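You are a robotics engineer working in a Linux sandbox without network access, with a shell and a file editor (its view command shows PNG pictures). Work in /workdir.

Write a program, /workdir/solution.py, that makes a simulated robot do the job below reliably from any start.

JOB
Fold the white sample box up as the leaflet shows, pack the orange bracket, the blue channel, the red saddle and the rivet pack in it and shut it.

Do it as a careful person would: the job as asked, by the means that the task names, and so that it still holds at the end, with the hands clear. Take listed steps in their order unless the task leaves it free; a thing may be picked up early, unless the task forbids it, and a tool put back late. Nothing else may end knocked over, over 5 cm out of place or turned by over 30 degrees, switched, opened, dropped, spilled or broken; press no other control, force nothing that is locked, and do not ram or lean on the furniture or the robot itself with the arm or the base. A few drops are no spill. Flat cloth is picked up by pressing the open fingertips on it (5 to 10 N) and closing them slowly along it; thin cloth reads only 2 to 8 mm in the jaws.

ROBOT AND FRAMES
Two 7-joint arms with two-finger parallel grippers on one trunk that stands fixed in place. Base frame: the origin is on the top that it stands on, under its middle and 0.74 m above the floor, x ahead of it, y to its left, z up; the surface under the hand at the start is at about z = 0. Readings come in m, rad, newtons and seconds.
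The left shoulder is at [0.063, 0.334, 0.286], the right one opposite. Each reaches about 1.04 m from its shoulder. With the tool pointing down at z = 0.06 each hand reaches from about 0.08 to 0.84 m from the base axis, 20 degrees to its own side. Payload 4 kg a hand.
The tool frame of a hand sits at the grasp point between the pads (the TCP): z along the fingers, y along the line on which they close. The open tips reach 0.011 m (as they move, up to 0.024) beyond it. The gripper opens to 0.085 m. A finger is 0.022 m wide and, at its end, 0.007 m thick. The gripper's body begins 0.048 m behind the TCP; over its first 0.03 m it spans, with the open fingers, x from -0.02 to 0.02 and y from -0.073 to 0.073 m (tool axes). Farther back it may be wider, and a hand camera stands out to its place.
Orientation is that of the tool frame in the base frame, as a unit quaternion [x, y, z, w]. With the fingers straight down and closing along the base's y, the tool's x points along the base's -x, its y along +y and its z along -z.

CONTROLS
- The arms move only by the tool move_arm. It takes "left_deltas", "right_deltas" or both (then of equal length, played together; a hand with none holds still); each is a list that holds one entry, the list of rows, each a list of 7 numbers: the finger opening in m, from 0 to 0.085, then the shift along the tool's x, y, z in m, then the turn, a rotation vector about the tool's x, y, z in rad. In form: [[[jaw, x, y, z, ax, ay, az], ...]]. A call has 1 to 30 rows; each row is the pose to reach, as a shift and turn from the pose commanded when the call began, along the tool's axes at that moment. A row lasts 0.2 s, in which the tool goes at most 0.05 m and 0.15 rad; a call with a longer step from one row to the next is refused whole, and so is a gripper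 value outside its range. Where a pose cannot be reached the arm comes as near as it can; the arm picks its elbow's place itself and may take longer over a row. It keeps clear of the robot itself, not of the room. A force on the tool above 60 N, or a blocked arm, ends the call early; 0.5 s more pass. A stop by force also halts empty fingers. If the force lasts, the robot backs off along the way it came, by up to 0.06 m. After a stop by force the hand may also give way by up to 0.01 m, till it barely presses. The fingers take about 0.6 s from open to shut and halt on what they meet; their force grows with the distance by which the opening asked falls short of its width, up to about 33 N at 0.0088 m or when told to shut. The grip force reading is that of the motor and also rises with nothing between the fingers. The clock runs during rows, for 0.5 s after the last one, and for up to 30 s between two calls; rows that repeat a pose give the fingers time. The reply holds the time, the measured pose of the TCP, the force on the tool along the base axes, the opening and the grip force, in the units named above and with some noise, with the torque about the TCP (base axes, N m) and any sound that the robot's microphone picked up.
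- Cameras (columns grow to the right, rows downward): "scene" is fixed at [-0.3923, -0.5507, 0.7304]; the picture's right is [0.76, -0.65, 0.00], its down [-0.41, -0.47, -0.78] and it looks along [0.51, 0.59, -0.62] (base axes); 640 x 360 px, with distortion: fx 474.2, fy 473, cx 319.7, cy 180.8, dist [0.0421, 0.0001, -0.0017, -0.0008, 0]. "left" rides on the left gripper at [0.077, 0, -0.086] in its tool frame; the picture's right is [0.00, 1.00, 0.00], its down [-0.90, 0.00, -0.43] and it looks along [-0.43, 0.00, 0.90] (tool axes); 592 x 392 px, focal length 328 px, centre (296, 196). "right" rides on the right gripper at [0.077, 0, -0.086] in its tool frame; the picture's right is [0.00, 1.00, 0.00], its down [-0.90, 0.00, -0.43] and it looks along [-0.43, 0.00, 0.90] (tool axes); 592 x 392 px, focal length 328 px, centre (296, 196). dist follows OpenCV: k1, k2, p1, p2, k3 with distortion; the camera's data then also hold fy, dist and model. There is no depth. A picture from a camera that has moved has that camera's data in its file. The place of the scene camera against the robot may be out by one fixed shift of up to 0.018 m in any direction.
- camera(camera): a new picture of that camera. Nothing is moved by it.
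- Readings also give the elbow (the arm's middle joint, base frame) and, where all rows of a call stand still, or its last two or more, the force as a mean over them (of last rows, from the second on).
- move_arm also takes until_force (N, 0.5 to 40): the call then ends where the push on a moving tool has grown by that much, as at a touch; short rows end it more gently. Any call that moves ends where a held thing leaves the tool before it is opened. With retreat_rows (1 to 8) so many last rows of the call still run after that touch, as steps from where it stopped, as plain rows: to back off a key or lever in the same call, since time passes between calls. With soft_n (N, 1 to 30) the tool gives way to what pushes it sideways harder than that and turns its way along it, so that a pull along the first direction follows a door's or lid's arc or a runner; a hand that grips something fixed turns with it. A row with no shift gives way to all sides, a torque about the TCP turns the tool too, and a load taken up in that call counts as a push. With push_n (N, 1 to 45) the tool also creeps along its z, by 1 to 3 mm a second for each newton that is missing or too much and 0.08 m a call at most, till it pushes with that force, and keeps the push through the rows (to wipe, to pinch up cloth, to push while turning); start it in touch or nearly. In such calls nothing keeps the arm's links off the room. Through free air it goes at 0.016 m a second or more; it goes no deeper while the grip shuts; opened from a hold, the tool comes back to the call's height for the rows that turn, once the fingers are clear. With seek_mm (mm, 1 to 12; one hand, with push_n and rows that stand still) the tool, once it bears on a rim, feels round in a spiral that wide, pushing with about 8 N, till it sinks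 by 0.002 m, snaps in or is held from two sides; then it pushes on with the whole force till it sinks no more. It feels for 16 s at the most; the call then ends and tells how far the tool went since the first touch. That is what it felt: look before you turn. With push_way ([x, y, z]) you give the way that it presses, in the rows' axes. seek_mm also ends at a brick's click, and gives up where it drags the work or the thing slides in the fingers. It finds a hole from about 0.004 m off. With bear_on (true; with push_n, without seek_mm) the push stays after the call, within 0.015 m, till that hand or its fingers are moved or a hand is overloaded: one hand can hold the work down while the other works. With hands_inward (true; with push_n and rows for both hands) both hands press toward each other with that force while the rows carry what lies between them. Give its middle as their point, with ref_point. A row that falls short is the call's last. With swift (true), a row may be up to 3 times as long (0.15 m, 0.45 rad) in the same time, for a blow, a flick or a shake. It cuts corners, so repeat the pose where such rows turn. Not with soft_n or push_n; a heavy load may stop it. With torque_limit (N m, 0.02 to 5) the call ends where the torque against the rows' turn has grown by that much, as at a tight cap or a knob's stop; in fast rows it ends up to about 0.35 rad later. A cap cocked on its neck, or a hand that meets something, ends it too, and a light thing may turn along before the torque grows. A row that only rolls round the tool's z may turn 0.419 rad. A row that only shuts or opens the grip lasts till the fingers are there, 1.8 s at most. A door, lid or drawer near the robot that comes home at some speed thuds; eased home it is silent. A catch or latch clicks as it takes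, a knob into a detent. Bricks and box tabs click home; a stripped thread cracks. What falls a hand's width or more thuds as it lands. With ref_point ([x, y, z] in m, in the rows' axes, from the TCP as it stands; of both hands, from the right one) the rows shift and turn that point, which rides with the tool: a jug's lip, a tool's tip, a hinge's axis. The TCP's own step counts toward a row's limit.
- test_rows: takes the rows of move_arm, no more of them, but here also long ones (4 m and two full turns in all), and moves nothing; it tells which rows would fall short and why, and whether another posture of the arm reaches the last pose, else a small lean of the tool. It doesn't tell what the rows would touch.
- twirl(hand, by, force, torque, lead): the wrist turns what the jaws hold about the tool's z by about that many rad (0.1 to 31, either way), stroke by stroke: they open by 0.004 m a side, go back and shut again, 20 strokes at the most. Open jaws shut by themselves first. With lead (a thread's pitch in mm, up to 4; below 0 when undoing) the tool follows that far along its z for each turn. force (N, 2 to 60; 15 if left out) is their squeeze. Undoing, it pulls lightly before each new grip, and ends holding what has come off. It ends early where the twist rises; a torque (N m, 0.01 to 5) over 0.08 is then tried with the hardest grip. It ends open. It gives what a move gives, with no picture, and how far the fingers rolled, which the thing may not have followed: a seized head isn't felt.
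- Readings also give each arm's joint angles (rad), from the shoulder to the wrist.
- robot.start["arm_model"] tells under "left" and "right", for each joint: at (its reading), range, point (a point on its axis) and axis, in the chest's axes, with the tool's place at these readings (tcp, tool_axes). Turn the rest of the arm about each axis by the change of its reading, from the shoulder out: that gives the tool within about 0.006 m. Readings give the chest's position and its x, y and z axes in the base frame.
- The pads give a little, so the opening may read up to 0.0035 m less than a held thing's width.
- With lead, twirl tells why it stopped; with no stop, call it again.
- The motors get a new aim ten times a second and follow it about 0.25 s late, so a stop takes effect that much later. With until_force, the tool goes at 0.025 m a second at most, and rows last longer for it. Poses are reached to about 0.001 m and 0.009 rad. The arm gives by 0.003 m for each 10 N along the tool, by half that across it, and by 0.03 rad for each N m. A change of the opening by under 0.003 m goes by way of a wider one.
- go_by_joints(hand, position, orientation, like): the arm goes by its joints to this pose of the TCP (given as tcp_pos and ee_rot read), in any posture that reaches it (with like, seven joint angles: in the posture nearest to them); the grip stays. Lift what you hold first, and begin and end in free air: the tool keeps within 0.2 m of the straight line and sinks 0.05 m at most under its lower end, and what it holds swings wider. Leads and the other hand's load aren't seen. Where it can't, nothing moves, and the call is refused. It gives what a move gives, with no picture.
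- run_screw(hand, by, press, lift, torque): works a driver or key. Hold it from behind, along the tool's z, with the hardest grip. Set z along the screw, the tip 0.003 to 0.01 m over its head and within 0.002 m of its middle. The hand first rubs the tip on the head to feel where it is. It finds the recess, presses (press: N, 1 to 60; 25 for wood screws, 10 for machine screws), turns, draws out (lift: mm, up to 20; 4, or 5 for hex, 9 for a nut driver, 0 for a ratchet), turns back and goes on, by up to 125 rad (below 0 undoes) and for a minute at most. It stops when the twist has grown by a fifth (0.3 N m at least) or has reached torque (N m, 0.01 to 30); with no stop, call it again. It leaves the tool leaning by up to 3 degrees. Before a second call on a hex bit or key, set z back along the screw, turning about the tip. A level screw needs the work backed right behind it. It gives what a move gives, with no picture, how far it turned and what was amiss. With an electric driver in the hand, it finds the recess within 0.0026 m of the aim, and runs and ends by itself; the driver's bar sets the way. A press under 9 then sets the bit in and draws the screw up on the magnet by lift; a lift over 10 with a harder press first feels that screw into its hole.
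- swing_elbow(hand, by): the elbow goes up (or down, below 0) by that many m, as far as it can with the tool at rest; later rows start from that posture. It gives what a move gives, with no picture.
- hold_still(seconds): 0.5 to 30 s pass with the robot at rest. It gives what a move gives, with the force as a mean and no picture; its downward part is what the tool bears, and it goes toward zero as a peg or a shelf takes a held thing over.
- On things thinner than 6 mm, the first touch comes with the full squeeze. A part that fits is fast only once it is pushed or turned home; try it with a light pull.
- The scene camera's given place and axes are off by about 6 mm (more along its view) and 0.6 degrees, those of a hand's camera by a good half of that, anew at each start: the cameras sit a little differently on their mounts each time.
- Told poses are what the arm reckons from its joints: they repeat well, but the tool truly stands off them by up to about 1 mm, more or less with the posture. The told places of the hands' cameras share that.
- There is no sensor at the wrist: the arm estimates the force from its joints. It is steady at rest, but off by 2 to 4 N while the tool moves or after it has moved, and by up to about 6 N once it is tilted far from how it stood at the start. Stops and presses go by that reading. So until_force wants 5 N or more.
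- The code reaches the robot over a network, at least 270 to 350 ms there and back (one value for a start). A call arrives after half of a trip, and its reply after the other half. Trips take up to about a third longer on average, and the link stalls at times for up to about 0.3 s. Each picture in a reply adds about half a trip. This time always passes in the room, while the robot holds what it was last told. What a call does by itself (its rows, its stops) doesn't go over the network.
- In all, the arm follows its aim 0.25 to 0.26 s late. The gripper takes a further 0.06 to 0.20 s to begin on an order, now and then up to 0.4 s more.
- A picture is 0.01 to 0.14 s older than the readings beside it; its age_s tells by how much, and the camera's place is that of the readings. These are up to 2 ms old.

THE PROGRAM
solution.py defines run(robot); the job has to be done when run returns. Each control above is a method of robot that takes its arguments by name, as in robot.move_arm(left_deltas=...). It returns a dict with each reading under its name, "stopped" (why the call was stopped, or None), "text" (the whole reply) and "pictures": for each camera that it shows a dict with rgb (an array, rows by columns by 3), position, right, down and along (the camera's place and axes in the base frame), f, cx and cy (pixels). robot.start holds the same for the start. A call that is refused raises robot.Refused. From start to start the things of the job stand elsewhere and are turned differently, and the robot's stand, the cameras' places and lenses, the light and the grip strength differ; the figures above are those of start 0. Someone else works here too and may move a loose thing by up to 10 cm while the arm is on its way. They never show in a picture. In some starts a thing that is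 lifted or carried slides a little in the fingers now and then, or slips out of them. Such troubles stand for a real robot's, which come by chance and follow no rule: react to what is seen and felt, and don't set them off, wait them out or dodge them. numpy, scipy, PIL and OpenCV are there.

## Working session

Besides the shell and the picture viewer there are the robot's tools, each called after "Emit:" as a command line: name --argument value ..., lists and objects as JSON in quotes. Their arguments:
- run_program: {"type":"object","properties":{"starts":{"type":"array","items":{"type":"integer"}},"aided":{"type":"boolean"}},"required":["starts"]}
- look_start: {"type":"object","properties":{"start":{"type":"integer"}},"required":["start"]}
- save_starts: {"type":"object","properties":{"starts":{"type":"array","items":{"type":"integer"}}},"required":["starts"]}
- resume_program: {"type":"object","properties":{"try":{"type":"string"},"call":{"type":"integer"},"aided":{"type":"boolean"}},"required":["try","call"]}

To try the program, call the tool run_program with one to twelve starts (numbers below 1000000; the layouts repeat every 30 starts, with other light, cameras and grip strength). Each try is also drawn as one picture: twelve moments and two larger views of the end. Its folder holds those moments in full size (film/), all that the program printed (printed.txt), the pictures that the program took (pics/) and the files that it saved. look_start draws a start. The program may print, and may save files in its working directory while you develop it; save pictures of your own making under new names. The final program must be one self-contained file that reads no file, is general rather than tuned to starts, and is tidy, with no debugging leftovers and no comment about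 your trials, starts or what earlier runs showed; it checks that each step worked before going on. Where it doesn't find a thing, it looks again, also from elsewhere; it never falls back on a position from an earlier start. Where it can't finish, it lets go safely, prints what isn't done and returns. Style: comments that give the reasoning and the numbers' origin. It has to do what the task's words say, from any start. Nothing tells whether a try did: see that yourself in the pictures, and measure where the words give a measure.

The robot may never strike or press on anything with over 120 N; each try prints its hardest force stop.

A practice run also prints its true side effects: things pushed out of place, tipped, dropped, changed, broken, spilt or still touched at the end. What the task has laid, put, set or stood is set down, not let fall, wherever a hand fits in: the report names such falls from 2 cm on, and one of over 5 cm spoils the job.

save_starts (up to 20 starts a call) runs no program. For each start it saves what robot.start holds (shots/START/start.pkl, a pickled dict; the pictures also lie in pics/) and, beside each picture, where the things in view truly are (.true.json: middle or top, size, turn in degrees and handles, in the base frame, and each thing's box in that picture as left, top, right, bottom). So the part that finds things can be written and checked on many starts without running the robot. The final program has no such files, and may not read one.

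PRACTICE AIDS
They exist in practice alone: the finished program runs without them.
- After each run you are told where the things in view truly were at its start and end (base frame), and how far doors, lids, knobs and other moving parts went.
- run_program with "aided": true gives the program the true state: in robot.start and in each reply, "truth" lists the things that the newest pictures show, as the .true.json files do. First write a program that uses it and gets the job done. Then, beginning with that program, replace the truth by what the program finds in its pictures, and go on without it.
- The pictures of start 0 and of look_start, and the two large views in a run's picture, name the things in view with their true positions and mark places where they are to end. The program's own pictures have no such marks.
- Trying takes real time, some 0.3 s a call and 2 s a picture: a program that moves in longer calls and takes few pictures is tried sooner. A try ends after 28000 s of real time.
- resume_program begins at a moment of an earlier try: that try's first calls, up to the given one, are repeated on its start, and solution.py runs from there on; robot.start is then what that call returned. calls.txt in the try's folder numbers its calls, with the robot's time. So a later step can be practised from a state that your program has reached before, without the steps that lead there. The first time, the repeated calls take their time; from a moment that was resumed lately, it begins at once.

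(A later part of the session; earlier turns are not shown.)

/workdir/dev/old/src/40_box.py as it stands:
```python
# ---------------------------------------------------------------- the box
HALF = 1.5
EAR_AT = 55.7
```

```bash
cd /workdir && cat dev/src/10_head.py dev/src/20_arm.py dev/src/30_rig.py
```

```text
"""Folds the white sample box as its leaflet shows, packs the four parts and shuts it."""
import collections
import contextlib
import functools
import itertools

import cv2
import numpy as np
from scipy.ndimage import map_coordinates
from scipy.optimize import least_squares
from scipy.spatial.transform import Rotation

HANDS = ("left", "right")
UP = np.array([0.0, 0.0, 1.0])
MM = 0.001


class Trouble(Exception):
    """A step did not go as planned; the text says what is amiss."""


@contextlib.contextmanager
def attempt():
    """Cuts a stretch of work short at a trouble; the check that follows it decides how to go on."""
    try:
        yield
    except Trouble as why:
        print("Broke off a try:", why)


# ---------------------------------------------------------------- geometry

def unit(v):
    v = np.asarray(v, float)
    return v / np.linalg.norm(v, axis=-1, keepdims=True)


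def sind(degrees):
    return np.sin(np.radians(degrees))


def cosd(degrees):
    return np.cos(np.radians(degrees))


def wrap(angle, period=360):
    """The angle nearest to zero that is the same but for whole periods."""
    return (angle + period / 2) % period - period / 2


def pose(place=(0, 0, 0), axes=np.eye(3)):
    out = np.eye(4)
    out[:3, :3], out[:3, 3] = axes, place
    return out


def turn(axis, degrees, about=(0, 0, 0)):
    """The rigid motion that turns about a line."""
    axes = Rotation.from_rotvec(unit(axis) * np.radians(degrees)).as_matrix()
    return pose(about - axes @ np.asarray(about, float), axes)


def on_table(x, y, degrees):
    return pose((x, y, 0)) @ turn(UP, degrees)


def heading(frame):
    return np.degrees(np.arctan2(frame[1, 0], frame[0, 0]))


def apply(frame, points):
    return np.asarray(points, float) @ frame[:3, :3].T + frame[:3, 3]


def moved(frame, balls):
    return np.column_stack([apply(frame, balls[:, :3]), balls[:, 3]])


def apart(a, b):
    """How much two frames on the table differ, in m; a turn counts as at 0.1 m from their origin."""
    return np.linalg.norm(a[:2, 3] - b[:2, 3]) + 0.1 * np.linalg.norm(a[:2, 0] - b[:2, 0])


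def raised(frame, height):
    return pose(UP * height) @ frame


def between(a, b, step, step_rad):
    """Evenly spaced poses after a up to b, none farther apart than the given steps."""
    spin = Rotation.from_matrix(a[:3, :3].T @ b[:3, :3]).as_rotvec()
    shift = b[:3, 3] - a[:3, 3]
    n = int(max(np.linalg.norm(shift) / step, np.linalg.norm(spin) / step_rad)) + 1
    return [pose(a[:3, 3] + shift * k / n, a[:3, :3] @ Rotation.from_rotvec(spin * k / n).as_matrix())
            for k in range(1, n + 1)]


# ---------------------------------------------------------------- the robot's body

OPEN = 0.085


def tip_length(jaw):
    """How far the fingertips reach beyond the TCP.

    They ride on parallel links of 57.5 mm, which gives the stated 0.011 m open and 0.024 m shut.
    """
    return np.sqrt(0.0575 ** 2 - (jaw / 2 - 0.0055) ** 2) - 0.033


def beads(a, b, radius, count):
    """A rod as a row of balls (x, y, z, radius)."""
    return np.column_stack([np.linspace(a, b, count), np.full(count, radius)])


# The hand, in the tool frame, and the camera mast between the arms, as
# balls; both are measured from side views.
HAND_BALLS = MM * np.vstack([
    [[0, 0, 8, 16], [0, 0, -20, 22], [0, 45, -55, 24], [0, -45, -55, 24], [0, 0, -70, 26],
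     [82, 0, -97, 22], [-40, 0, -100, 22], [55, 22, -152, 30], [55, -22, -152, 30]],
    beads((0, 0, -125), (0, 0, -265), 39, 5)])
MAST_BALLS = MM * np.vstack([
    [[5, 0, 30, 50], [52, 14, 108, 24], [52, -14, 108, 24]],
    beads((5, 0, 118), (-140, 0, 720), 22, 16), [[-120, 0, 840, 80]]])


def gap(a, b):
    """The least distance between two sets of balls; leading axes are broadcast."""
    a, b = a.astype(np.float32), b.astype(np.float32)
    square = ((a[..., :3] ** 2).sum(-1)[..., None] + (b[..., :3] ** 2).sum(-1)[..., None, :]
              - 2 * a[..., :3] @ np.swapaxes(b[..., :3], -1, -2))
    return (np.sqrt(np.abs(square)) - a[..., 3, None] - b[..., None, :, 3]).min((-1, -2))


def finger_corners(jaw=0.0):
    """The corners of both fingers' ends in the tool frame: the pads and their thicker backing."""
    return np.array([[x, side * (jaw / 2 + y), tip_length(jaw) - back] for x in (-0.011, 0.011) for side in (-1, 1)
                     for y, back in ((0.0065, 0), (0.012, 0.006))])


def finger_balls(jaw):
    """The fingers and their links more finely than in HAND_BALLS, for work between things."""
    rows = ((0.005, 0.005, 0.006), (0.005, 0.007, 0.022), (0.012, 0.012, 0.044), (0.012, 0.024, 0.048))
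    return np.array([[x * i, (jaw / 2 + y) * j, tip_length(jaw) - back, 0.007]
                     for x, y, back in rows for i in (-1, 1) for j in (-1, 1)])


def hand_axes(camera_way, lean=(0, 0)):
    """Tool axes, pointing down: the camera faces camera_way, then the wrist leans toward x and y (degrees)."""
    upright = turn(UP, camera_way)[:3, :3] * [1, -1, -1]
    return Rotation.from_rotvec(np.radians([-lean[1], lean[0], 0])).as_matrix() @ upright


def tip_at(place, axes, jaw=0.0):
    """The tool pose with the fingertips' middle over a place and their lowest corner at its height."""
    offset = axes[:, 2] * tip_length(jaw)
    offset[2] = (finger_corners(jaw) @ axes[2]).min()
    return pose(place - offset, axes)


def hover(tool, height):
    """The tool drawn back along its fingers until their tips are at a height."""
    return tool @ pose(UP * max(0, height + 0.03 - tool[2, 3]) / tool[2, 2])


def viewpoint(target, axes, distance):
    """The tool pose whose camera has a target in the middle of what it sees above the gripper."""
    return pose(target - axes @ ([0.077, 0, -0.086] + distance * np.array([-sind(14), 0, cosd(14)])), axes)


class Arm:
    """One arm as shoulder, elbow and wrist. The links' side offsets of about 0.01 m are left out."""

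    SWIVELS = np.array([-40, -20, 0, 20, 40])      # degrees of elbow swing from straight up
    MOUNT = np.array([-1, -1, 1])                  # the hand sits on the last joint by half a turn

    def __init__(self, model, chest):
        points = np.array(model["point"]) + chest
        self.low, self.high = np.array(model["range"]).T
        self.low[[1, 5]] = 0       # a straight shoulder or wrist is singular, so count it as an end
        self.shoulder = np.array([*points[0, :2], points[1, 2]])
        self.upper = np.linalg.norm(points[3] - points[1])
        self.fore = np.linalg.norm(points[5] - points[3])
        self.hand = np.linalg.norm(np.array(model["tcp"]) + chest - points[5])
        # The joints are z-y-z-y-z-y-z; the rolling ones count the other way on the right arm.
        side = -np.sign(model["axis"][0][2])
        self.signs = np.array([-side, 1, side, 1, side, 1, side])
        self.foot = beads((*self.shoulder[:2], 0.04), self.shoulder, 0.052, 6)

    def postures(self, tools):
        """Joint angles for each swivel (first axis) and pose (second axis)."""
        swivels = np.radians(np.repeat(self.SWIVELS, len(tools)))[:, None]
        tools = np.tile(tools, (len(self.SWIVELS), 1, 1))
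        line = tools[:, :3, 3] - self.hand * tools[:, :3, 2] - self.shoulder
        bend = ((line ** 2).sum(1) - self.upper ** 2 - self.fore ** 2) / (2 * self.upper * self.fore)
        bend, line = np.arccos(np.clip(bend, -1, 1))[:, None], unit(line)
        hinge = Rotation.from_rotvec(line * swivels).apply(unit(np.cross(UP, line)))
        rise = np.arctan2(self.fore * np.sin(bend), self.upper + self.fore * np.cos(bend))
        upper = Rotation.from_rotvec(-hinge * rise).apply(line)
        shoulder = Rotation.from_matrix(np.stack([np.cross(hinge, upper), hinge, upper], 2))
        wrist = (shoulder * Rotation.from_euler("Y", bend)).inv() * Rotation.from_matrix(tools[:, :3, :3] * self.MOUNT)
        q = np.hstack([shoulder.as_euler("ZYZ"), bend, wrist.as_euler("ZYZ")]) * self.signs
        return q.reshape(len(self.SWIVELS), -1, 7)

    def leeway(self, q):
        """How far the joint nearest to one of its ends is from it, in rad.

        The elbow counts fourfold: its angle is fixed by the pose, so it does not wander.
        """
        return (np.minimum(q - self.low, self.high - q) * [1, 2, 1, 4, 1, 1, 1]).min(-1)

    def chain(self, q):
        """The elbows, the wrists and the tool axes of a list of postures."""
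        angles = np.reshape(q, (-1, 7)) * self.signs
        upper = Rotation.from_euler("ZYZ", angles[:, :3])
        fore = upper * Rotation.from_euler("Y", angles[:, 3:4])
        axes = (fore * Rotation.from_euler("ZYZ", angles[:, 4:])).as_matrix() * self.MOUNT
        elbow = self.shoulder + upper.apply(UP * self.upper)
        return elbow, elbow + fore.apply(UP * self.fore), axes

    def tool(self, q):
        _, (wrist,), (axes,) = self.chain(q)
        return pose(wrist + self.hand * axes[:, 2], axes)

    def balls(self, q):
        """The hand and the links as balls, for any array of postures."""
        elbow, wrist, axes = self.chain(q)
        hand = wrist[:, None] + (HAND_BALLS[:, :3] + UP * self.hand) @ axes.transpose(0, 2, 1)
        links = np.vstack([np.linspace(wrist, elbow, 6), np.linspace(elbow, self.shoulder, 7)[1:]])
        places = np.concatenate([hand, links.transpose(1, 0, 2)], 1)
        radii = np.broadcast_to(np.r_[HAND_BALLS[:, 3], np.full(12, 0.052)], places.shape[:2])
        return np.dstack([places, radii]).reshape(*np.shape(q)[:-1], -1, 4)


# ---------------------------------------------------------------- moving the hands

FAST, EASY, SLOW = 0.045, 0.012, 0.003      # m per row of 0.2 s
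AMPLE = 0.03                                # m of room round an arm that needs no more thought

Plan = collections.namedtuple("Plan", "score ease hand work help goals")


def other(hand):
    return HANDS[1 - HANDS.index(hand)]


class Rig:
    """Moves the hands through poses given in the base frame."""

    def __init__(self, robot):
        self.robot = robot
        self.now = robot.start
        chest = np.array(robot.start["chest position"])
        self.arms = {h: Arm(robot.start["arm_model"][h], chest) for h in HANDS}
        self.aim = {h: self.tool(h) for h in HANDS}
        self.jaw = {h: float(np.clip(self.width(h), 0, OPEN)) for h in HANDS}
        self.room = np.array([[0.0, 0.0, -9.0, 0.0]])      # balls for what stands on the table
        self.mounts = {h: np.zeros(6) for h in HANDS}      # how each camera sits off its told pose
        self.clicks = 0                                    # heard so far
        # Out of the way: before its own shoulder, or so high that the other arm passes under it.
        self.rests = {h: [self.goal(h, (0.42, 0.26, 0.22), hand_axes(0)),
                          self.goal(h, (0.45, 0.5, 0.45), hand_axes(0, (-8, 0)))] for h in HANDS}

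    def tool(self, hand):
        return pose(self.now[hand + "_tcp_pos"], Rotation.from_quat(self.now[hand + "_ee_rot"]).as_matrix())

    def joints(self, hand):
        return np.array(self.now[hand + "_joint angles"])

    def force(self, hand):
        return np.array(self.now[hand + "_ft_force"])

    def width(self, hand):
        return self.now[hand + "_width"]

    def wait(self, seconds):
        self.now = self.robot.hold_still(seconds=seconds)

    def play(self, paths, **options):
        """Runs rows of (pose, jaw), a list for each moving hand; tells whether a touch ended them."""
        count = max(len(path) for path in paths.values())
        paths = {h: path + path[-1:] * (count - len(path)) for h, path in paths.items()}
        first = 0
        while first < count:
            rows = {h: self.rows(h, path[first:first + 30]) for h, path in paths.items()}
            n = min(len(r) for r in rows.values())
            self.now = self.robot.move_arm(**{h + "_deltas": [r[:n]] for h, r in rows.items()}, **options)
            self.clicks += self.now["text"].count("click")
            first += n
            for h, path in paths.items():
                self.aim[h], self.jaw[h] = path[first - 1]
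            short = "out of reach" in self.now["text"]
            if short or self.now["stopped"]:
                # The robot then counts its next rows from where the hand has got to.
                for h in paths:
                    self.aim[h] = self.tool(h)
                if short or "until_force" not in options:
                    raise Trouble(self.now["stopped"] or "a pose is out of reach")
                return True
        return False

    def rows(self, hand, path):
        """The first part of a path as rows, as far as a rotation vector tells its turn clearly."""
        rows = []
        for tool, jaw in path:
            step = np.linalg.inv(self.aim[hand]) @ tool
            spin = Rotation.from_matrix(step[:3, :3]).as_rotvec()
            if np.linalg.norm(spin) > 2.9:
                break
            rows.append([float(jaw), *step[:3, 3].tolist(), *spin.tolist()])
        return rows

    def path(self, hand, stroke):
        """Rows through a stroke: a list of (pose, jaw, m per row)."""
        rows, last, last_jaw = [], self.aim[hand], self.jaw[hand]
        for tool, jaw, pace in stroke:
            leg = between(last, tool, pace, min(0.14, pace * 15))
            rows += zip(leg, np.linspace(last_jaw, jaw, len(leg) + 1)[1:])
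            last, last_jaw = tool, jaw
        return rows

    def move(self, hand, stroke, **options):
        return self.play({hand: self.path(hand, stroke)}, **options)

    def grip(self, hand, jaw):
        self.play({hand: [(self.aim[hand], jaw)] * 3})

    def leave(self, hands, height):
        """Lets go and draws hands back along their fingers, one after the other."""
        for hand in hands:
            if self.width(hand) > self.jaw[hand] + 0.001:      # it still grips something
                self.grip(hand, min(self.width(hand) + 0.016, OPEN))
            self.move(hand, [(hover(self.aim[hand], height), self.jaw[hand], 2 * EASY)])

    def press(self, hand, touch, newtons):
        """Presses the shut fingertips on something. The arm gives 0.3 to 0.45 mm for each newton."""
        self.move(hand, [(hover(touch, touch[2, 3] - 0.022), 0, 2 * EASY)])
        free, depth, push = self.force(hand)[2], 0.0, 0.0
        for give in (0.42 * MM, 0.3 * MM, 0.3 * MM):
            if push < 0.8 * newtons - 2:
                depth += (newtons - push) * give
                self.move(hand, [(raised(touch, -depth), 0, SLOW)])
                push = self.force(hand)[2] - free

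    def clearance(self, hand, balls):
        """The room between an arm and the mast, the arms' feet and what stands around."""
        fixed = np.vstack([MAST_BALLS, self.arms[other(hand)].foot, self.room])
        return np.minimum(gap(balls, fixed), gap(balls[..., :len(HAND_BALLS), :], self.arms[hand].foot))

    def rate(self, hand, runs):
        """Rates equally long runs of poses: for each its ease, its postures and the arm's balls in them.

        Ease is 0 at the very limit and 1 with 0.4 rad to the joints' ends and 30 mm of room.
        """
        arm, runs = self.arms[hand], np.asarray(runs)
        q = arm.postures(runs.reshape(-1, 4, 4)).reshape(-1, *runs.shape[:2], 7)
        ease = np.minimum(arm.leeway(q).min(2) / 0.4, 1)
        ease[np.abs(np.diff(q, axis=2)).max((2, 3), initial=0) > 3] = -1      # a joint would pass its end
        best = (ease - np.abs(arm.SWIVELS)[:, None] / 500).argmax(0), np.arange(len(runs))
        ease, balls = ease[best], arm.balls(q[best])
        for k in np.flatnonzero(ease > 0):
            ease[k] = min(ease[k], self.clearance(hand, balls[k]).min() / AMPLE)
        return ease, q[best], balls

    def goal(self, hand, place, axes):
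        """A pose and its posture; the place is given for the left hand and mirrored for the right."""
        tool = tip_at(np.multiply(place, [1, np.sign(self.arms[hand].shoulder[1]), 1]), axes)
        return tool, self.rate(hand, [[tool]])[1][0, 0]

    def plan_one(self, runs, liking=0.0, hands=HANDS):
        """The best run and hand for it; the other hand makes room if it has to."""
        plans = []
        for hand in hands:
            ease, q, balls = self.rate(hand, runs)
            idle = other(hand)
            for cost, goal in enumerate([None, *self.rests[idle]]):
                room = gap(balls, self.arms[idle].balls(goal[1] if goal else self.joints(idle))).min(1)
                both = np.minimum(ease, room / AMPLE - 0.3)
                score = both + np.where(both > 0, liking, -9) - 0.03 * cost
                k = score.argmax()
                goals = {hand: (runs[k][0], q[k, 0]), **({idle: goal} if goal else {})}
                plans.append(Plan(score[k], both[k], hand, k, None, goals))
        return max(plans, key=lambda plan: plan.score)

    def plan_two(self, works, helps, liking):
        """The best pair of runs, one for each hand; liking has a row for each work and a column for each help.

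        The helping hand leaves its first pose first and comes to its last pose last.
        """
        plans, steps = [], np.arange(len(works[0]))
        for hand in HANDS:
            (ease, q, balls), (ease2, q2, balls2) = self.rate(hand, works), self.rate(other(hand), helps)
            rows, columns = (np.argsort(-e - np.where(e > 0, liking.max(axis), -9), kind="stable")[:40]
                             for e, axis in ((ease, 1), (ease2, 0)))
            balls2 = balls2[columns][:, [0, 1, *steps[1:-1], -2, -1]]
            for i in rows:
                room = gap(balls[i, [0, *steps, -1]], balls2).min(1)
                both = np.minimum(np.minimum(ease[i], ease2[columns]), room / AMPLE)
                uncrossed = (works[i][1, 1, 3] - helps[columns, 1, 1, 3]) * self.arms[hand].shoulder[1]
                score = both + np.where(both > 0, liking[i, columns] + np.minimum(6 * uncrossed, 0), -9)
                j = columns[score.argmax()]
                goals = {hand: (works[i][0], q[i, 0]), other(hand): (helps[j][0], q2[j, 0])}
                plans.append(Plan(score.max(), both[score.argmax()], hand, i, j, goals))
        return max(plans, key=lambda plan: plan.score)

    def way_room(self, moves, floor):
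        """The least room on the way through (hand, (pose, posture)) moves made by the joints."""
        q, room = {h: self.joints(h) for h in HANDS}, np.inf
        for hand, (_, goal) in moves:
            balls = self.arms[hand].balls(np.linspace(q[hand], goal, 16)[1:])
            still = self.arms[other(hand)].balls(q[other(hand)])
            room = min(room, self.clearance(hand, balls).min(), gap(balls, still).min(),
                       (balls[..., 2] - balls[..., 3]).min() - floor)
            q[hand] = goal
        return room

    def travel(self, goals, floor):
        """Takes empty hands, shut, to their (pose, posture) above the height floor, clear of each other."""
        if any(self.jaw.values()):
            self.play({h: [(self.aim[h], 0)] * 2 for h in HANDS})
        plans = [list(order) for order in itertools.permutations(goals.items())]
        detours = [[]] + [[(h, rest)] for h in HANDS for rest in self.rests[h]]
        detours += [[(h, self.rests[h][0]) for h in order] for order in itertools.permutations(HANDS)]
        plan = max((detour + plan for detour in detours for plan in plans),
                   key=lambda moves: min(self.way_room(moves, floor), 0.015) - 0.002 * len(moves))
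        for hand, (tool, like) in plan:
            self.jump(hand, tool, like)

    def jump(self, hand, tool, like, splits=2):
        """Goes by the joints to a pose in free air; that also makes the aim exactly known."""
        try:
            self.now = self.robot.go_by_joints(hand=hand, position=tool[:3, 3].tolist(), like=like.tolist(),
                                               orientation=Rotation.from_matrix(tool[:3, :3]).as_quat().tolist())
        except self.robot.Refused as why:
            if not splits:
                raise Trouble(f"the {hand} arm finds no way: {why}") from None
            # A long way bulges more than the robot allows; its halves bulge a quarter as much.
            midway = (self.joints(hand) + like) / 2
            self.jump(hand, self.arms[hand].tool(midway), midway, splits - 1)
            self.jump(hand, tool, like, splits - 1)
        self.aim[hand] = self.tool(hand) if self.now["stopped"] else tool
        if self.now["stopped"]:
            raise Trouble(self.now["stopped"])

    def look(self, hand):
        """A picture from a hand's camera."""
        body = [MAST_BALLS, self.arms[hand].balls(self.joints(hand))[len(HAND_BALLS):],
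                self.arms[other(hand)].balls(self.joints(other(hand)))] + [arm.foot for arm in self.arms.values()]
        picture = self.robot.camera(camera=hand)["pictures"][hand]
        return View(hand, picture, self.mounts, self.tool(hand), self.width(hand), np.vstack(body))
```

```bash
cd /workdir && cat dev/src/40_box.py dev/src/45_sight.py dev/src/47_parts.py
```

```text
# ---------------------------------------------------------------- the box
# The blank is given lying flat, in mm: origin on the table under the base's middle, u toward the
# lid, v to the left. The figures are measured from close pictures of the flat blank.

CARD = 3.0              # thickness; the creases bend about its middle
HALF = CARD / 2
WALL = 39.0             # height of the walls, from crease to crease or edge
DEPTH, WIDTH = 118.0, 193.0
EAR_AT = 55.7           # the ears' creases, from the middle of a side
ROLL_TOP, INNER = 7.0, 36.5
LID, WING, FLAP = 108.5, 30.3, 31.0

SIDES = {1: "left side", -1: "right side"}
WINGS = {1: "left wing", -1: "right wing"}
EARS = {(1, 1): "left back ear", (1, -1): "left front ear", (-1, 1): "right back ear", (-1, -1): "right front ear"}


class Panel:
    """A stiff piece of the card, joined to its parent by a crease."""

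    def __init__(self, parent, crease, corners):
        self.parent = parent
        # The crease's frame: origin on the table, x outward over the panel, y along the crease.
        self.crease = on_table(crease[0] * MM, crease[1] * MM, crease[2])
        self.corners = cv2.convexHull(np.float32(corners))[:, 0].astype(float) * MM
        self.runs = np.roll(self.corners, -1, 0) - self.corners
        self.normals = unit(self.runs[:, ::-1] * [1, -1])
        spans = zip(self.corners.min(0), self.corners.max(0))
        grid = itertools.product(*(np.linspace(low, high, int((high - low) / 0.014) + 2) for low, high in spans))
        self.balls = np.array([[u, v, HALF * MM, CARD * MM] for u, v in grid])

    def fold(self, degrees):
        return turn(-self.crease[:3, 1], degrees, self.crease[:3, 3] + UP * HALF * MM)

    def covers(self, points):
        return (points[:, :2] @ self.normals.T <= (self.corners * self.normals).sum(1)).all(1)


def make_panels():
    def both(*corners):
        return [(u, v * side) for u, v in corners for side in (1, -1)]

    panels = {
        "base": Panel(None, (0, 0, 0), both((-59, 96.5), (59, 96.5))),
        "front wall": Panel("base", (-59, 0, 180), both((-59, 97.5), (-98, 97.5))),
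        "wall top": Panel("front wall", (-98, 0, 180), both((-98, 93.5), (-105, 93.5))),
        "inner wall": Panel("wall top", (-105, 0, 180), both((-105, 93.5), (-141.5, 90.5))),
        "back wall": Panel("base", (59, 0, 0), both((59, 96), (98, 96))),
        "lid": Panel("back wall", (98, 0, 0), both((98, 92.7), (206.5, 92.7))),
        "flap": Panel("lid", (206.5, 0, 0), both((206.5, 87.3), (237.4, 75.8)))}
    for s in (1, -1):
        panels[SIDES[s]] = Panel("base", (0, 96.5 * s, 90 * s),
                                 [(u, v * s) for u in (-EAR_AT, EAR_AT) for v in (96.5, 135.5)])
        wing = [(104.6, 92.7), (107.7, 101), (118.5, 112.5), (138, 123), (189, 123), (200.2, 92.7)]
        panels[WINGS[s]] = Panel("lid", (163, 92.7 * s, 90 * s), np.multiply(wing, (1, s)))
    for (s, end), name in EARS.items():
        tip = 104.3 - 1.4 * end
        ear = [(EAR_AT, 99), (tip, 99), (tip, 123.3), (85.3 - end, 133.3), (EAR_AT, 133.3)]
        panels[name] = Panel(SIDES[s], (EAR_AT * end, 116 * s, 90 - 90 * end), np.multiply(ear, (end, s)))
    return panels


PANELS = make_panels()


def cut_edges(name):
    """Points every 5 mm along a panel's cut edges, and the outward direction at each."""
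    panel, points, outward = PANELS[name], [], []
    for corner, run, normal in zip(panel.corners, panel.runs, panel.normals):
        n = int(np.linalg.norm(run) / 0.005)
        points += [[*(corner + run * (k + 0.5) / n), HALF * MM] for k in range(n)]
        outward += [[*normal, 0]] * n
    points, outward = np.array(points), np.array(outward)
    cut = ~np.any([p.covers(points + outward * MM) for p in PANELS.values()], 0)
    if name == "inner wall":
        cut &= np.abs(np.abs(points[:, 1]) - 0.052) > 0.02      # its two tabs stand out there
    return points[cut], outward[cut]


CUTS = {name: cut_edges(name) for name in PANELS}


class Box:
    """Where the box lies and how far each crease is folded (degrees; 0 is flat, 90 square)."""

    def __init__(self, frame, angles=None, ground="base"):
        self.frame, self.ground = frame, ground      # ground is the panel that lies on the table
        self.angles = angles or dict.fromkeys(PANELS, 0.0)

    def at(self, frame):
        return Box(frame, self.angles, self.ground)

    def folded(self, angles):
        return Box(self.frame, {**self.angles, **angles}, self.ground)

    def crease(self, name):
        return self.frame @ PANELS[name].crease

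    def places(self):
        """For each panel, the motion from the flat blank to where it is now."""
        own = {None: np.eye(4)}
        for name, panel in PANELS.items():
            own[name] = own[panel.parent] @ panel.fold(self.angles[name]) if self.angles[name] else own[panel.parent]
        root = self.frame @ np.linalg.inv(own[self.ground])
        return {name: root @ own[name] for name in PANELS}

    def edges(self, names=PANELS):
        """Points on the cut edges, the outward directions there, and their panels' inner normals."""
        points = [apply(self.places[n], CUTS[n][0]) for n in names]
        outward = [CUTS[n][1] @ self.places[n][:3, :3].T for n in names]
        normals = [np.tile(self.places[n][:3, 2], (len(CUTS[n][0]), 1)) for n in names]
        return np.vstack(points), np.vstack(outward), np.vstack(normals)

    def balls(self, above=0.006):
        """The card above a height, as small balls."""
        balls = np.vstack([moved(self.places[name], panel.balls) for name, panel in PANELS.items()])
        return balls[balls[:, 2] > above]

    def sight(self, eye, points):
        """Tells for each point whether card lies in front of it, and whether card lies behind it."""
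        front, behind = np.zeros((2, len(points)), bool)
        reach = np.linalg.norm(points - eye, axis=1)
        for name, place in self.places.items():
            start, ends = ((p - place[:3, 3]) @ place[:3, :3] for p in (eye, points))
            share = (HALF * MM - start[2]) / (ends[:, 2] - start[2] + 1e-9)
            hit = PANELS[name].covers(start + share[:, None] * (ends - start))
            front |= hit & ((share - 1) * reach < -CARD * MM)
            behind |= hit & ((share - 1) * reach >= -CARD * MM)
        return front, behind


# ---------------------------------------------------------------- seeing

CELL = 0.004                                # m; the table is mapped in such squares
MAP_FROM, MAP_SIZE = np.array([-0.3, -0.7]), (250, 350)
MAP = np.dstack([*(np.mgrid[:MAP_SIZE[0], :MAP_SIZE[1]] * CELL + MAP_FROM[:, None, None]), np.zeros(MAP_SIZE)])
VIVID = 0.56                                # saturation; the table has up to 0.52, the parts 0.64 and more


def cell_of(points):
    """The map's index of places, as a pair of arrays."""
    index = np.rint((np.asarray(points)[..., :2] - MAP_FROM) / CELL).astype(int)
    return tuple(np.moveaxis(np.clip(index, 0, np.subtract(MAP_SIZE, 1)), -1, 0))


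def nudge(six):
    return pose(six[:3], Rotation.from_rotvec(six[3:]).as_matrix())


class View:
    """A hand camera's picture, with the robot itself masked out."""

    def __init__(self, hand, picture, mounts, tool, jaw, balls):
        self.hand, self.mounts = hand, mounts
        self.told = pose(picture["position"], np.transpose([picture[k] for k in ("right", "down", "along")]))
        self.focal, self.middle = picture["f"], np.array([picture["cx"], picture["cy"]]) - 0.5
        # The card is slightly warm in colour; this balance makes it grey.
        rgb = np.float32(picture["rgb"] / np.array([1.04, 1, 0.93]))
        hue, self.colour, _ = cv2.split(cv2.cvtColor(cv2.GaussianBlur(rgb, (0, 0), 0.8), cv2.COLOR_RGB2HSV))
        self.hue = wrap(hue - 100) + 100
        # Both the table and the card's cut edges are brown, so blue sets the white faces off
        # from them; its logarithm makes that contrast the same in light and shade.
        self.white = np.log(cv2.GaussianBlur(rgb[..., 2], (0, 0), 0.6) + 10)
        self.table = np.float32((self.colour > 0.22) & (self.colour < 0.62) & (np.abs(self.hue - 26) < 14))
        self.clear = np.ones(hue.shape, np.float32)
        self.clear[290:] = 0        # the gripper's links fill the rows below
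        for side in (1, -1):
            pad = itertools.product((-0.013, 0.0125), side * (jaw / 2 + np.array([-0.003, 0.016])),
                                    (-0.02, tip_length(jaw) + 0.001))
            cv2.fillConvexPoly(self.clear, cv2.convexHull(np.int32(self.pixels(apply(tool, list(pad))))), 0)
        rays = unit(np.dstack([*(np.mgrid[:hue.shape[0], :hue.shape[1]][::-1] - self.middle[:, None, None]),
                               np.full(hue.shape, self.focal)])) @ self.told[:3, :3].T
        for ball in balls:
            line = ball[:3] - self.told[:3, 3]
            self.clear[rays @ line > np.sqrt(max(line @ line - (ball[3] + 0.008) ** 2, 0))] = 0

    @property
    def camera(self):
        return self.told @ nudge(self.mounts[self.hand])

    def pixels(self, points):
        camera = self.camera
        local = (points - camera[:3, 3]) @ camera[:3, :3]
        return self.middle + self.focal * local[..., :2] / np.maximum(local[..., 2:], 0.001)

    def place(self, pixel, height):
        """The point at a height that a pixel shows."""
        camera = self.camera
        ray = camera[:3, :3] @ [*(pixel - self.middle), self.focal]
        return camera[:3, 3] + ray * (height - camera[2, 3]) / ray[2]


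def sample(image, pixels):
    return map_coordinates(image, np.moveaxis(pixels, -1, 0)[::-1], order=1)


def table_map(views, height=0.0):
    """The plane at a height, from above: 1 where table shows there, -1 where it does not, 0 unseen."""
    total, count = 0, 0
    for view in views:
        pixels = view.pixels(MAP + UP * height)
        seen = sample(view.clear, pixels)
        total, count = total + seen * (2 * sample(view.table, pixels) - 1), count + seen
    return total / np.maximum(count, 1)


def search_box(views, box):
    """Rough places of the box, one for each half turn: table just outside its edges, none just inside."""
    points, outward, normals = (a[::2] for a in box.at(np.eye(4)).edges())
    step = 0.007 * unit((outward - normals) * [1, 1, 0] + 1e-6)
    levels = np.rint(points[:, 2] / 0.02).astype(int)
    maps = {k: np.pad(table_map(views, k * 0.02), 70) for k in set(levels)}
    found = []
    for degrees in range(0, 360, 3):
        score = np.zeros(MAP_SIZE)
        for sign in (1, -1):
            shifts = np.rint(apply(turn(UP, degrees), points + sign * step) / CELL).astype(int) + 70
            for level, (i, j, _) in zip(levels, shifts):
                score += sign * maps[level][i:i + MAP_SIZE[0], j:j + MAP_SIZE[1]]
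        found.append((score.max(), *(MAP_FROM + CELL * np.array(np.unravel_index(score.argmax(), MAP_SIZE))), degrees))
    best = max(found)
    rival = max(f for f in found if abs(wrap(f[3] - best[3])) > 90)
    return [box.at(on_table(*f[1:])) for f in (best, rival)]


def rims(view, box, names=PANELS):
    """Where a view should show white card next to brown.

    A cut edge has a rim on each face. If the edge is turned toward the camera, the rim on the face
    in view counts, and the other one too where card lies behind it. If it is turned away, only
    the first one does, and only against the table. Gives the edge points' indices, their faces
    (1 inner, -1 outer), their pixels, and the directions from white to brown in the picture.
    """
    points, outward, normals = (np.tile(a, (2, 1)) for a in box.edges(names))
    index, face = np.arange(len(points)) % (len(points) // 2), np.repeat([1, -1], len(points) // 2)
    normals = normals * face[:, None]
    points = points + normals * HALF * MM
    eye = view.camera[:3, 3]
    toward = unit(eye - points)
    face_shown, edge_shown = (normals * toward).sum(1), (outward * toward).sum(1)
    brown = unit(outward * face_shown[:, None] - normals * edge_shown[:, None])
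    hidden, backed = box.sight(eye, points - brown * 2 * MM)
    covered, on_card = box.sight(eye, points + brown * 4 * MM)
    pixels = view.pixels(points)
    valid = np.where(edge_shown > 0.45, backed, (face_shown > 0.3) & ~on_card & ~covered)
    valid &= ~hidden & (sample(view.clear, pixels) > 0.99)
    along = unit(view.pixels(points + np.cross(normals, outward) * MM) - pixels + 1e-9)
    across = along[:, ::-1] * [1, -1]
    across *= np.sign(((view.pixels(points + brown * MM) - pixels) * across).sum(1))[:, None]
    return index[valid], face[valid], pixels[valid], across[valid]


def contrast(view, pixels, across, offsets):
    """The fall from white to brown at offsets across rims, averaged a little along them."""
    places = pixels[:, None] + offsets[:, None] * across[:, None]
    places = places + np.array([-2, 0, 2])[:, None, None, None] * (across[:, None, ::-1] * [1, -1])
    inner, outer = places - across[:, None], places + across[:, None]
    clear = (sample(view.clear, inner) * sample(view.clear, outer)).min(0) > 0.99
    return (sample(view.white, inner) - sample(view.white, outer)).mean(0) * clear


def match_rims(view, box, reach, names=PANELS):
    """Pairs the rims with the edges within reach (pixels) of them; also gives how far off each is."""
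    index, face, pixels, across = rims(view, box, names)
    offsets = np.arange(-reach, reach + 0.1, 0.25)
    falls = contrast(view, pixels, across, offsets)
    off = offsets[(falls * (1 - 0.3 * np.abs(offsets) / reach)).argmax(1)]
    found = falls.max(1) > 0.2        # white against table gives about 0.7, a crease's shadow 0.1
    return (index[found], face[found], (pixels + off[:, None] * across)[found], across[found]), np.where(found, off, 99)


def fit_box(views, box, creases=(), calibrate=False, names=PANELS):
    """Fits the box's place and the given creases to the pictures, and the cameras' mounts if asked.

    Gives the box and the share of its rims that the pictures show where they should be.
    """
    mounts, first = views[0].mounts, box

    def build(x):
        if calibrate:
            mounts.update(zip(HANDS, x[-12:].reshape(2, 6) * MM))
        return first.at(first.frame @ on_table(x[0] * MM, x[1] * MM, x[2])).folded(
            {name: first.angles[name] + change for name, change in zip(creases, x[3:])})

    def misses(x):
        points, _, normals = build(x).edges(names)
        out = [((view.pixels(points[i] + normals[i] * face[:, None] * HALF * MM) - target) * across).sum(1)
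               for view, (i, face, target, across) in zip(views, matches)]
        return np.concatenate(out + [x / spread])

    # What the pictures leave open stays as it was: mm and degrees, then mm and mrad of the mounts.
    spread = np.array([20, 20, 10] + [10] * len(creases) + [8, 8, 8, 15, 15, 15] * 2 * calibrate)
    x = np.zeros(len(spread))
    for reach in (10, 5, 3):
        matches = [match_rims(view, build(x), reach, names)[0] for view in views]
        x = least_squares(misses, x, loss="cauchy", f_scale=reach / 5, max_nfev=12).x
    box = build(x)
    off = np.concatenate([match_rims(view, box, 4, names)[1] for view in views])
    return box, (np.abs(off) < 2).sum() / max(len(off), 40)


def best_folding(views, box, foldings, names):
    """The box with that of the foldings (crease angles) which explains the most rims of the named panels."""
    def score(trial):
        falls = [contrast(view, *rims(view, trial, names)[2:], np.array([-1.5, 0, 1.5])).max(1) for view in views]
        return np.clip(np.concatenate(falls) - 0.15, -0.15, 0.2).sum()
    return max((box.folded(folding) for folding in foldings), key=score)


# ---------------------------------------------------------------- the parts and the table

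def block(x, y, z):
    return list(itertools.product(x, y, z))


class Part:
    """A part in its own frame: origin on the table under its middle, x along its length."""

    def __init__(self, hues, corners, grips, slot):
        self.hues = hues                        # the range of its median hue, in degrees
        self.corners = MM * np.array(corners)   # their convex hull is its outline
        self.grips = grips                      # best first: closing direction (degrees), middle (y), width (mm)
        self.slot = slot * MM                   # its place across the box
        far = np.abs(self.corners).max(0) - 0.005
        self.balls = np.array([[*p, 0.005] for p in block(
            np.linspace(-far[0], far[0], 7), np.linspace(-far[1], far[1], 4), (0.008, far[2]))])


# In the order of packing: the channel is best taken by its long sides, so it goes in while
# there is room beside it. The slots leave 10 mm between the parts, and keep red and orange apart.
PARTS = {
    "blue channel": Part((205, 240), block((-30, 30), (-15, 15), (0, 24)),
                         [(90, 0, 30), (0, 9, 60), (0, -9, 60)], -23),
    "orange bracket": Part((6.7, 21), block((-25, 25), (-16, 16), (0, 2.5)) + block((-25, 25), (13.5, 16), (28,)),
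                           [(0, 8, 50), (90, 14.7, 2.5)], 62),
    "rivet pack": Part((36, 56), block((-27.5, 27.5), (-17, 17), (0, 24)), [(0, 0, 55), (90, 0, 34)], 19),
    "red saddle": Part((-8, 6.7), block((-28, 28), (-15, 15), (0, 2.5)) + block((-13.5, 13.5), (-15, 15), (24,)),
                       [(0, 0, 27), (90, 0, 30)], -63)}

COMPASS = np.transpose([cosd(np.arange(24) * 15), sind(np.arange(24) * 15)])


def blobs(view, part):
    """The patches of a part's colour and size: each one's rough place, and its extent all round.

    An extent does not count where the robot or the picture's border may have cut it short.
    """
    low, high = part.hues
    mask = (view.colour > (0.4 if low > 180 else VIVID)) & (view.hue > low - 6) & (view.hue < high + 6)
    count, labels, stats, middles = cv2.connectedComponentsWithStats(
        cv2.morphologyEx(np.uint8(mask), cv2.MORPH_OPEN, np.ones((3, 3))))
    for k in range(1, count):
        place = view.place(middles[k], 0.012)
        scale = (place - view.camera[:3, 3]) @ view.camera[:3, 2] / view.focal
        if stats[k, cv2.CC_STAT_AREA] > 80 and 0.018 < scale * np.sqrt(stats[k, cv2.CC_STAT_AREA]) < 0.07 \
                and low < np.median(view.hue[labels == k]) <= high:
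            pixels = np.argwhere(labels == k)[:, ::-1]
            ends = pixels[(pixels @ COMPASS.T).argmax(0)]
            yield view, place, (ends * COMPASS).sum(1) + 0.7, sample(view.clear, ends[:, None] + 3 * COMPASS).min(1) > 0.9


def find_part(views, name):
    """The frame at which a part's outline agrees with the pictures, or None."""
    part = PARTS[name]
    patches = [patch for view in views for patch in blobs(view, part)]
    groups = [[p for p in patches if np.linalg.norm(p[1] - patch[1]) < 0.03] for patch in patches]
    groups = [(sum(p[3].sum() for p in group), group) for group in groups]
    for _, group in sorted((g for g in groups if g[0] >= 20), key=lambda g: -g[0]):
        def misses(x):
            corners = apply(on_table(x[0] * MM, x[1] * MM, x[2]), part.corners)
            return np.concatenate([((view.pixels(corners) @ COMPASS.T).max(0) - extent)[counts]
                                   for view, _, extent, counts in group])

        fit = min((least_squares(misses, [*group[0][1][:2] / MM, degrees], loss="soft_l1", max_nfev=20)
                   for degrees in range(20, 360, 60)), key=lambda fit: fit.cost)
        if np.median(np.abs(fit.fun)) < 4:
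            return on_table(fit.x[0] * MM, fit.x[1] * MM, fit.x[2])
    return None


def distances(mask):
    """For each cell of the map, how far it is to the nearest marked one."""
    return cv2.distanceTransform(np.uint8(~mask), cv2.DIST_L2, 5) * CELL


class Ground:
    """Where the table is bare, and what stands on it besides the things of the job."""

    def __init__(self, views, box, parts):
        table = table_map(views)
        flat = apply(np.linalg.inv(box.frame), MAP.reshape(-1, 3))
        ours = distances(np.any([p.covers(flat) for p in PANELS.values()], 0).reshape(MAP_SIZE)) < 0.01
        for frame in parts:
            ours |= np.linalg.norm(MAP - frame[:3, 3], axis=2) < 0.05
        top = np.zeros(MAP_SIZE, np.uint8)
        seen = cv2.erode(np.uint8(table > 0.5), np.ones((7, 7)))
        cv2.fillConvexPoly(top, cv2.convexHull(np.argwhere(seen)[:, ::-1]), 1)
        strange = cv2.morphologyEx(np.uint8((table < -0.9) & ~ours) * top, cv2.MORPH_OPEN, np.ones((5, 5))) > 0
        self.free = distances(strange)
        self.bare = distances(cv2.medianBlur(np.uint8((table < 0.2) & ~ours | (top == 0)), 5) > 0)
        # Anything strange is taken to be shaped like the leaflet, a board that leans away from the
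        # robot at 54 degrees and is 0.27 m high. It may also stand unseen behind the mast: one
        # huge ball keeps the arms in front of that slope.
        balls = [[-0.06 - 5 * sind(54), 0, -5 * cosd(54), 5]]
        for column, marks in zip(MAP.transpose(1, 0, 2)[::7], (strange & (MAP[..., 0] > 0)).T[::7]):
            for x, y, _ in column[marks][:50:7]:
                balls.append([x, y, min((x - column[marks][0, 0]) * 1.38, 0.27) - 0.025, 0.02])
        self.balls = np.array(balls)
```

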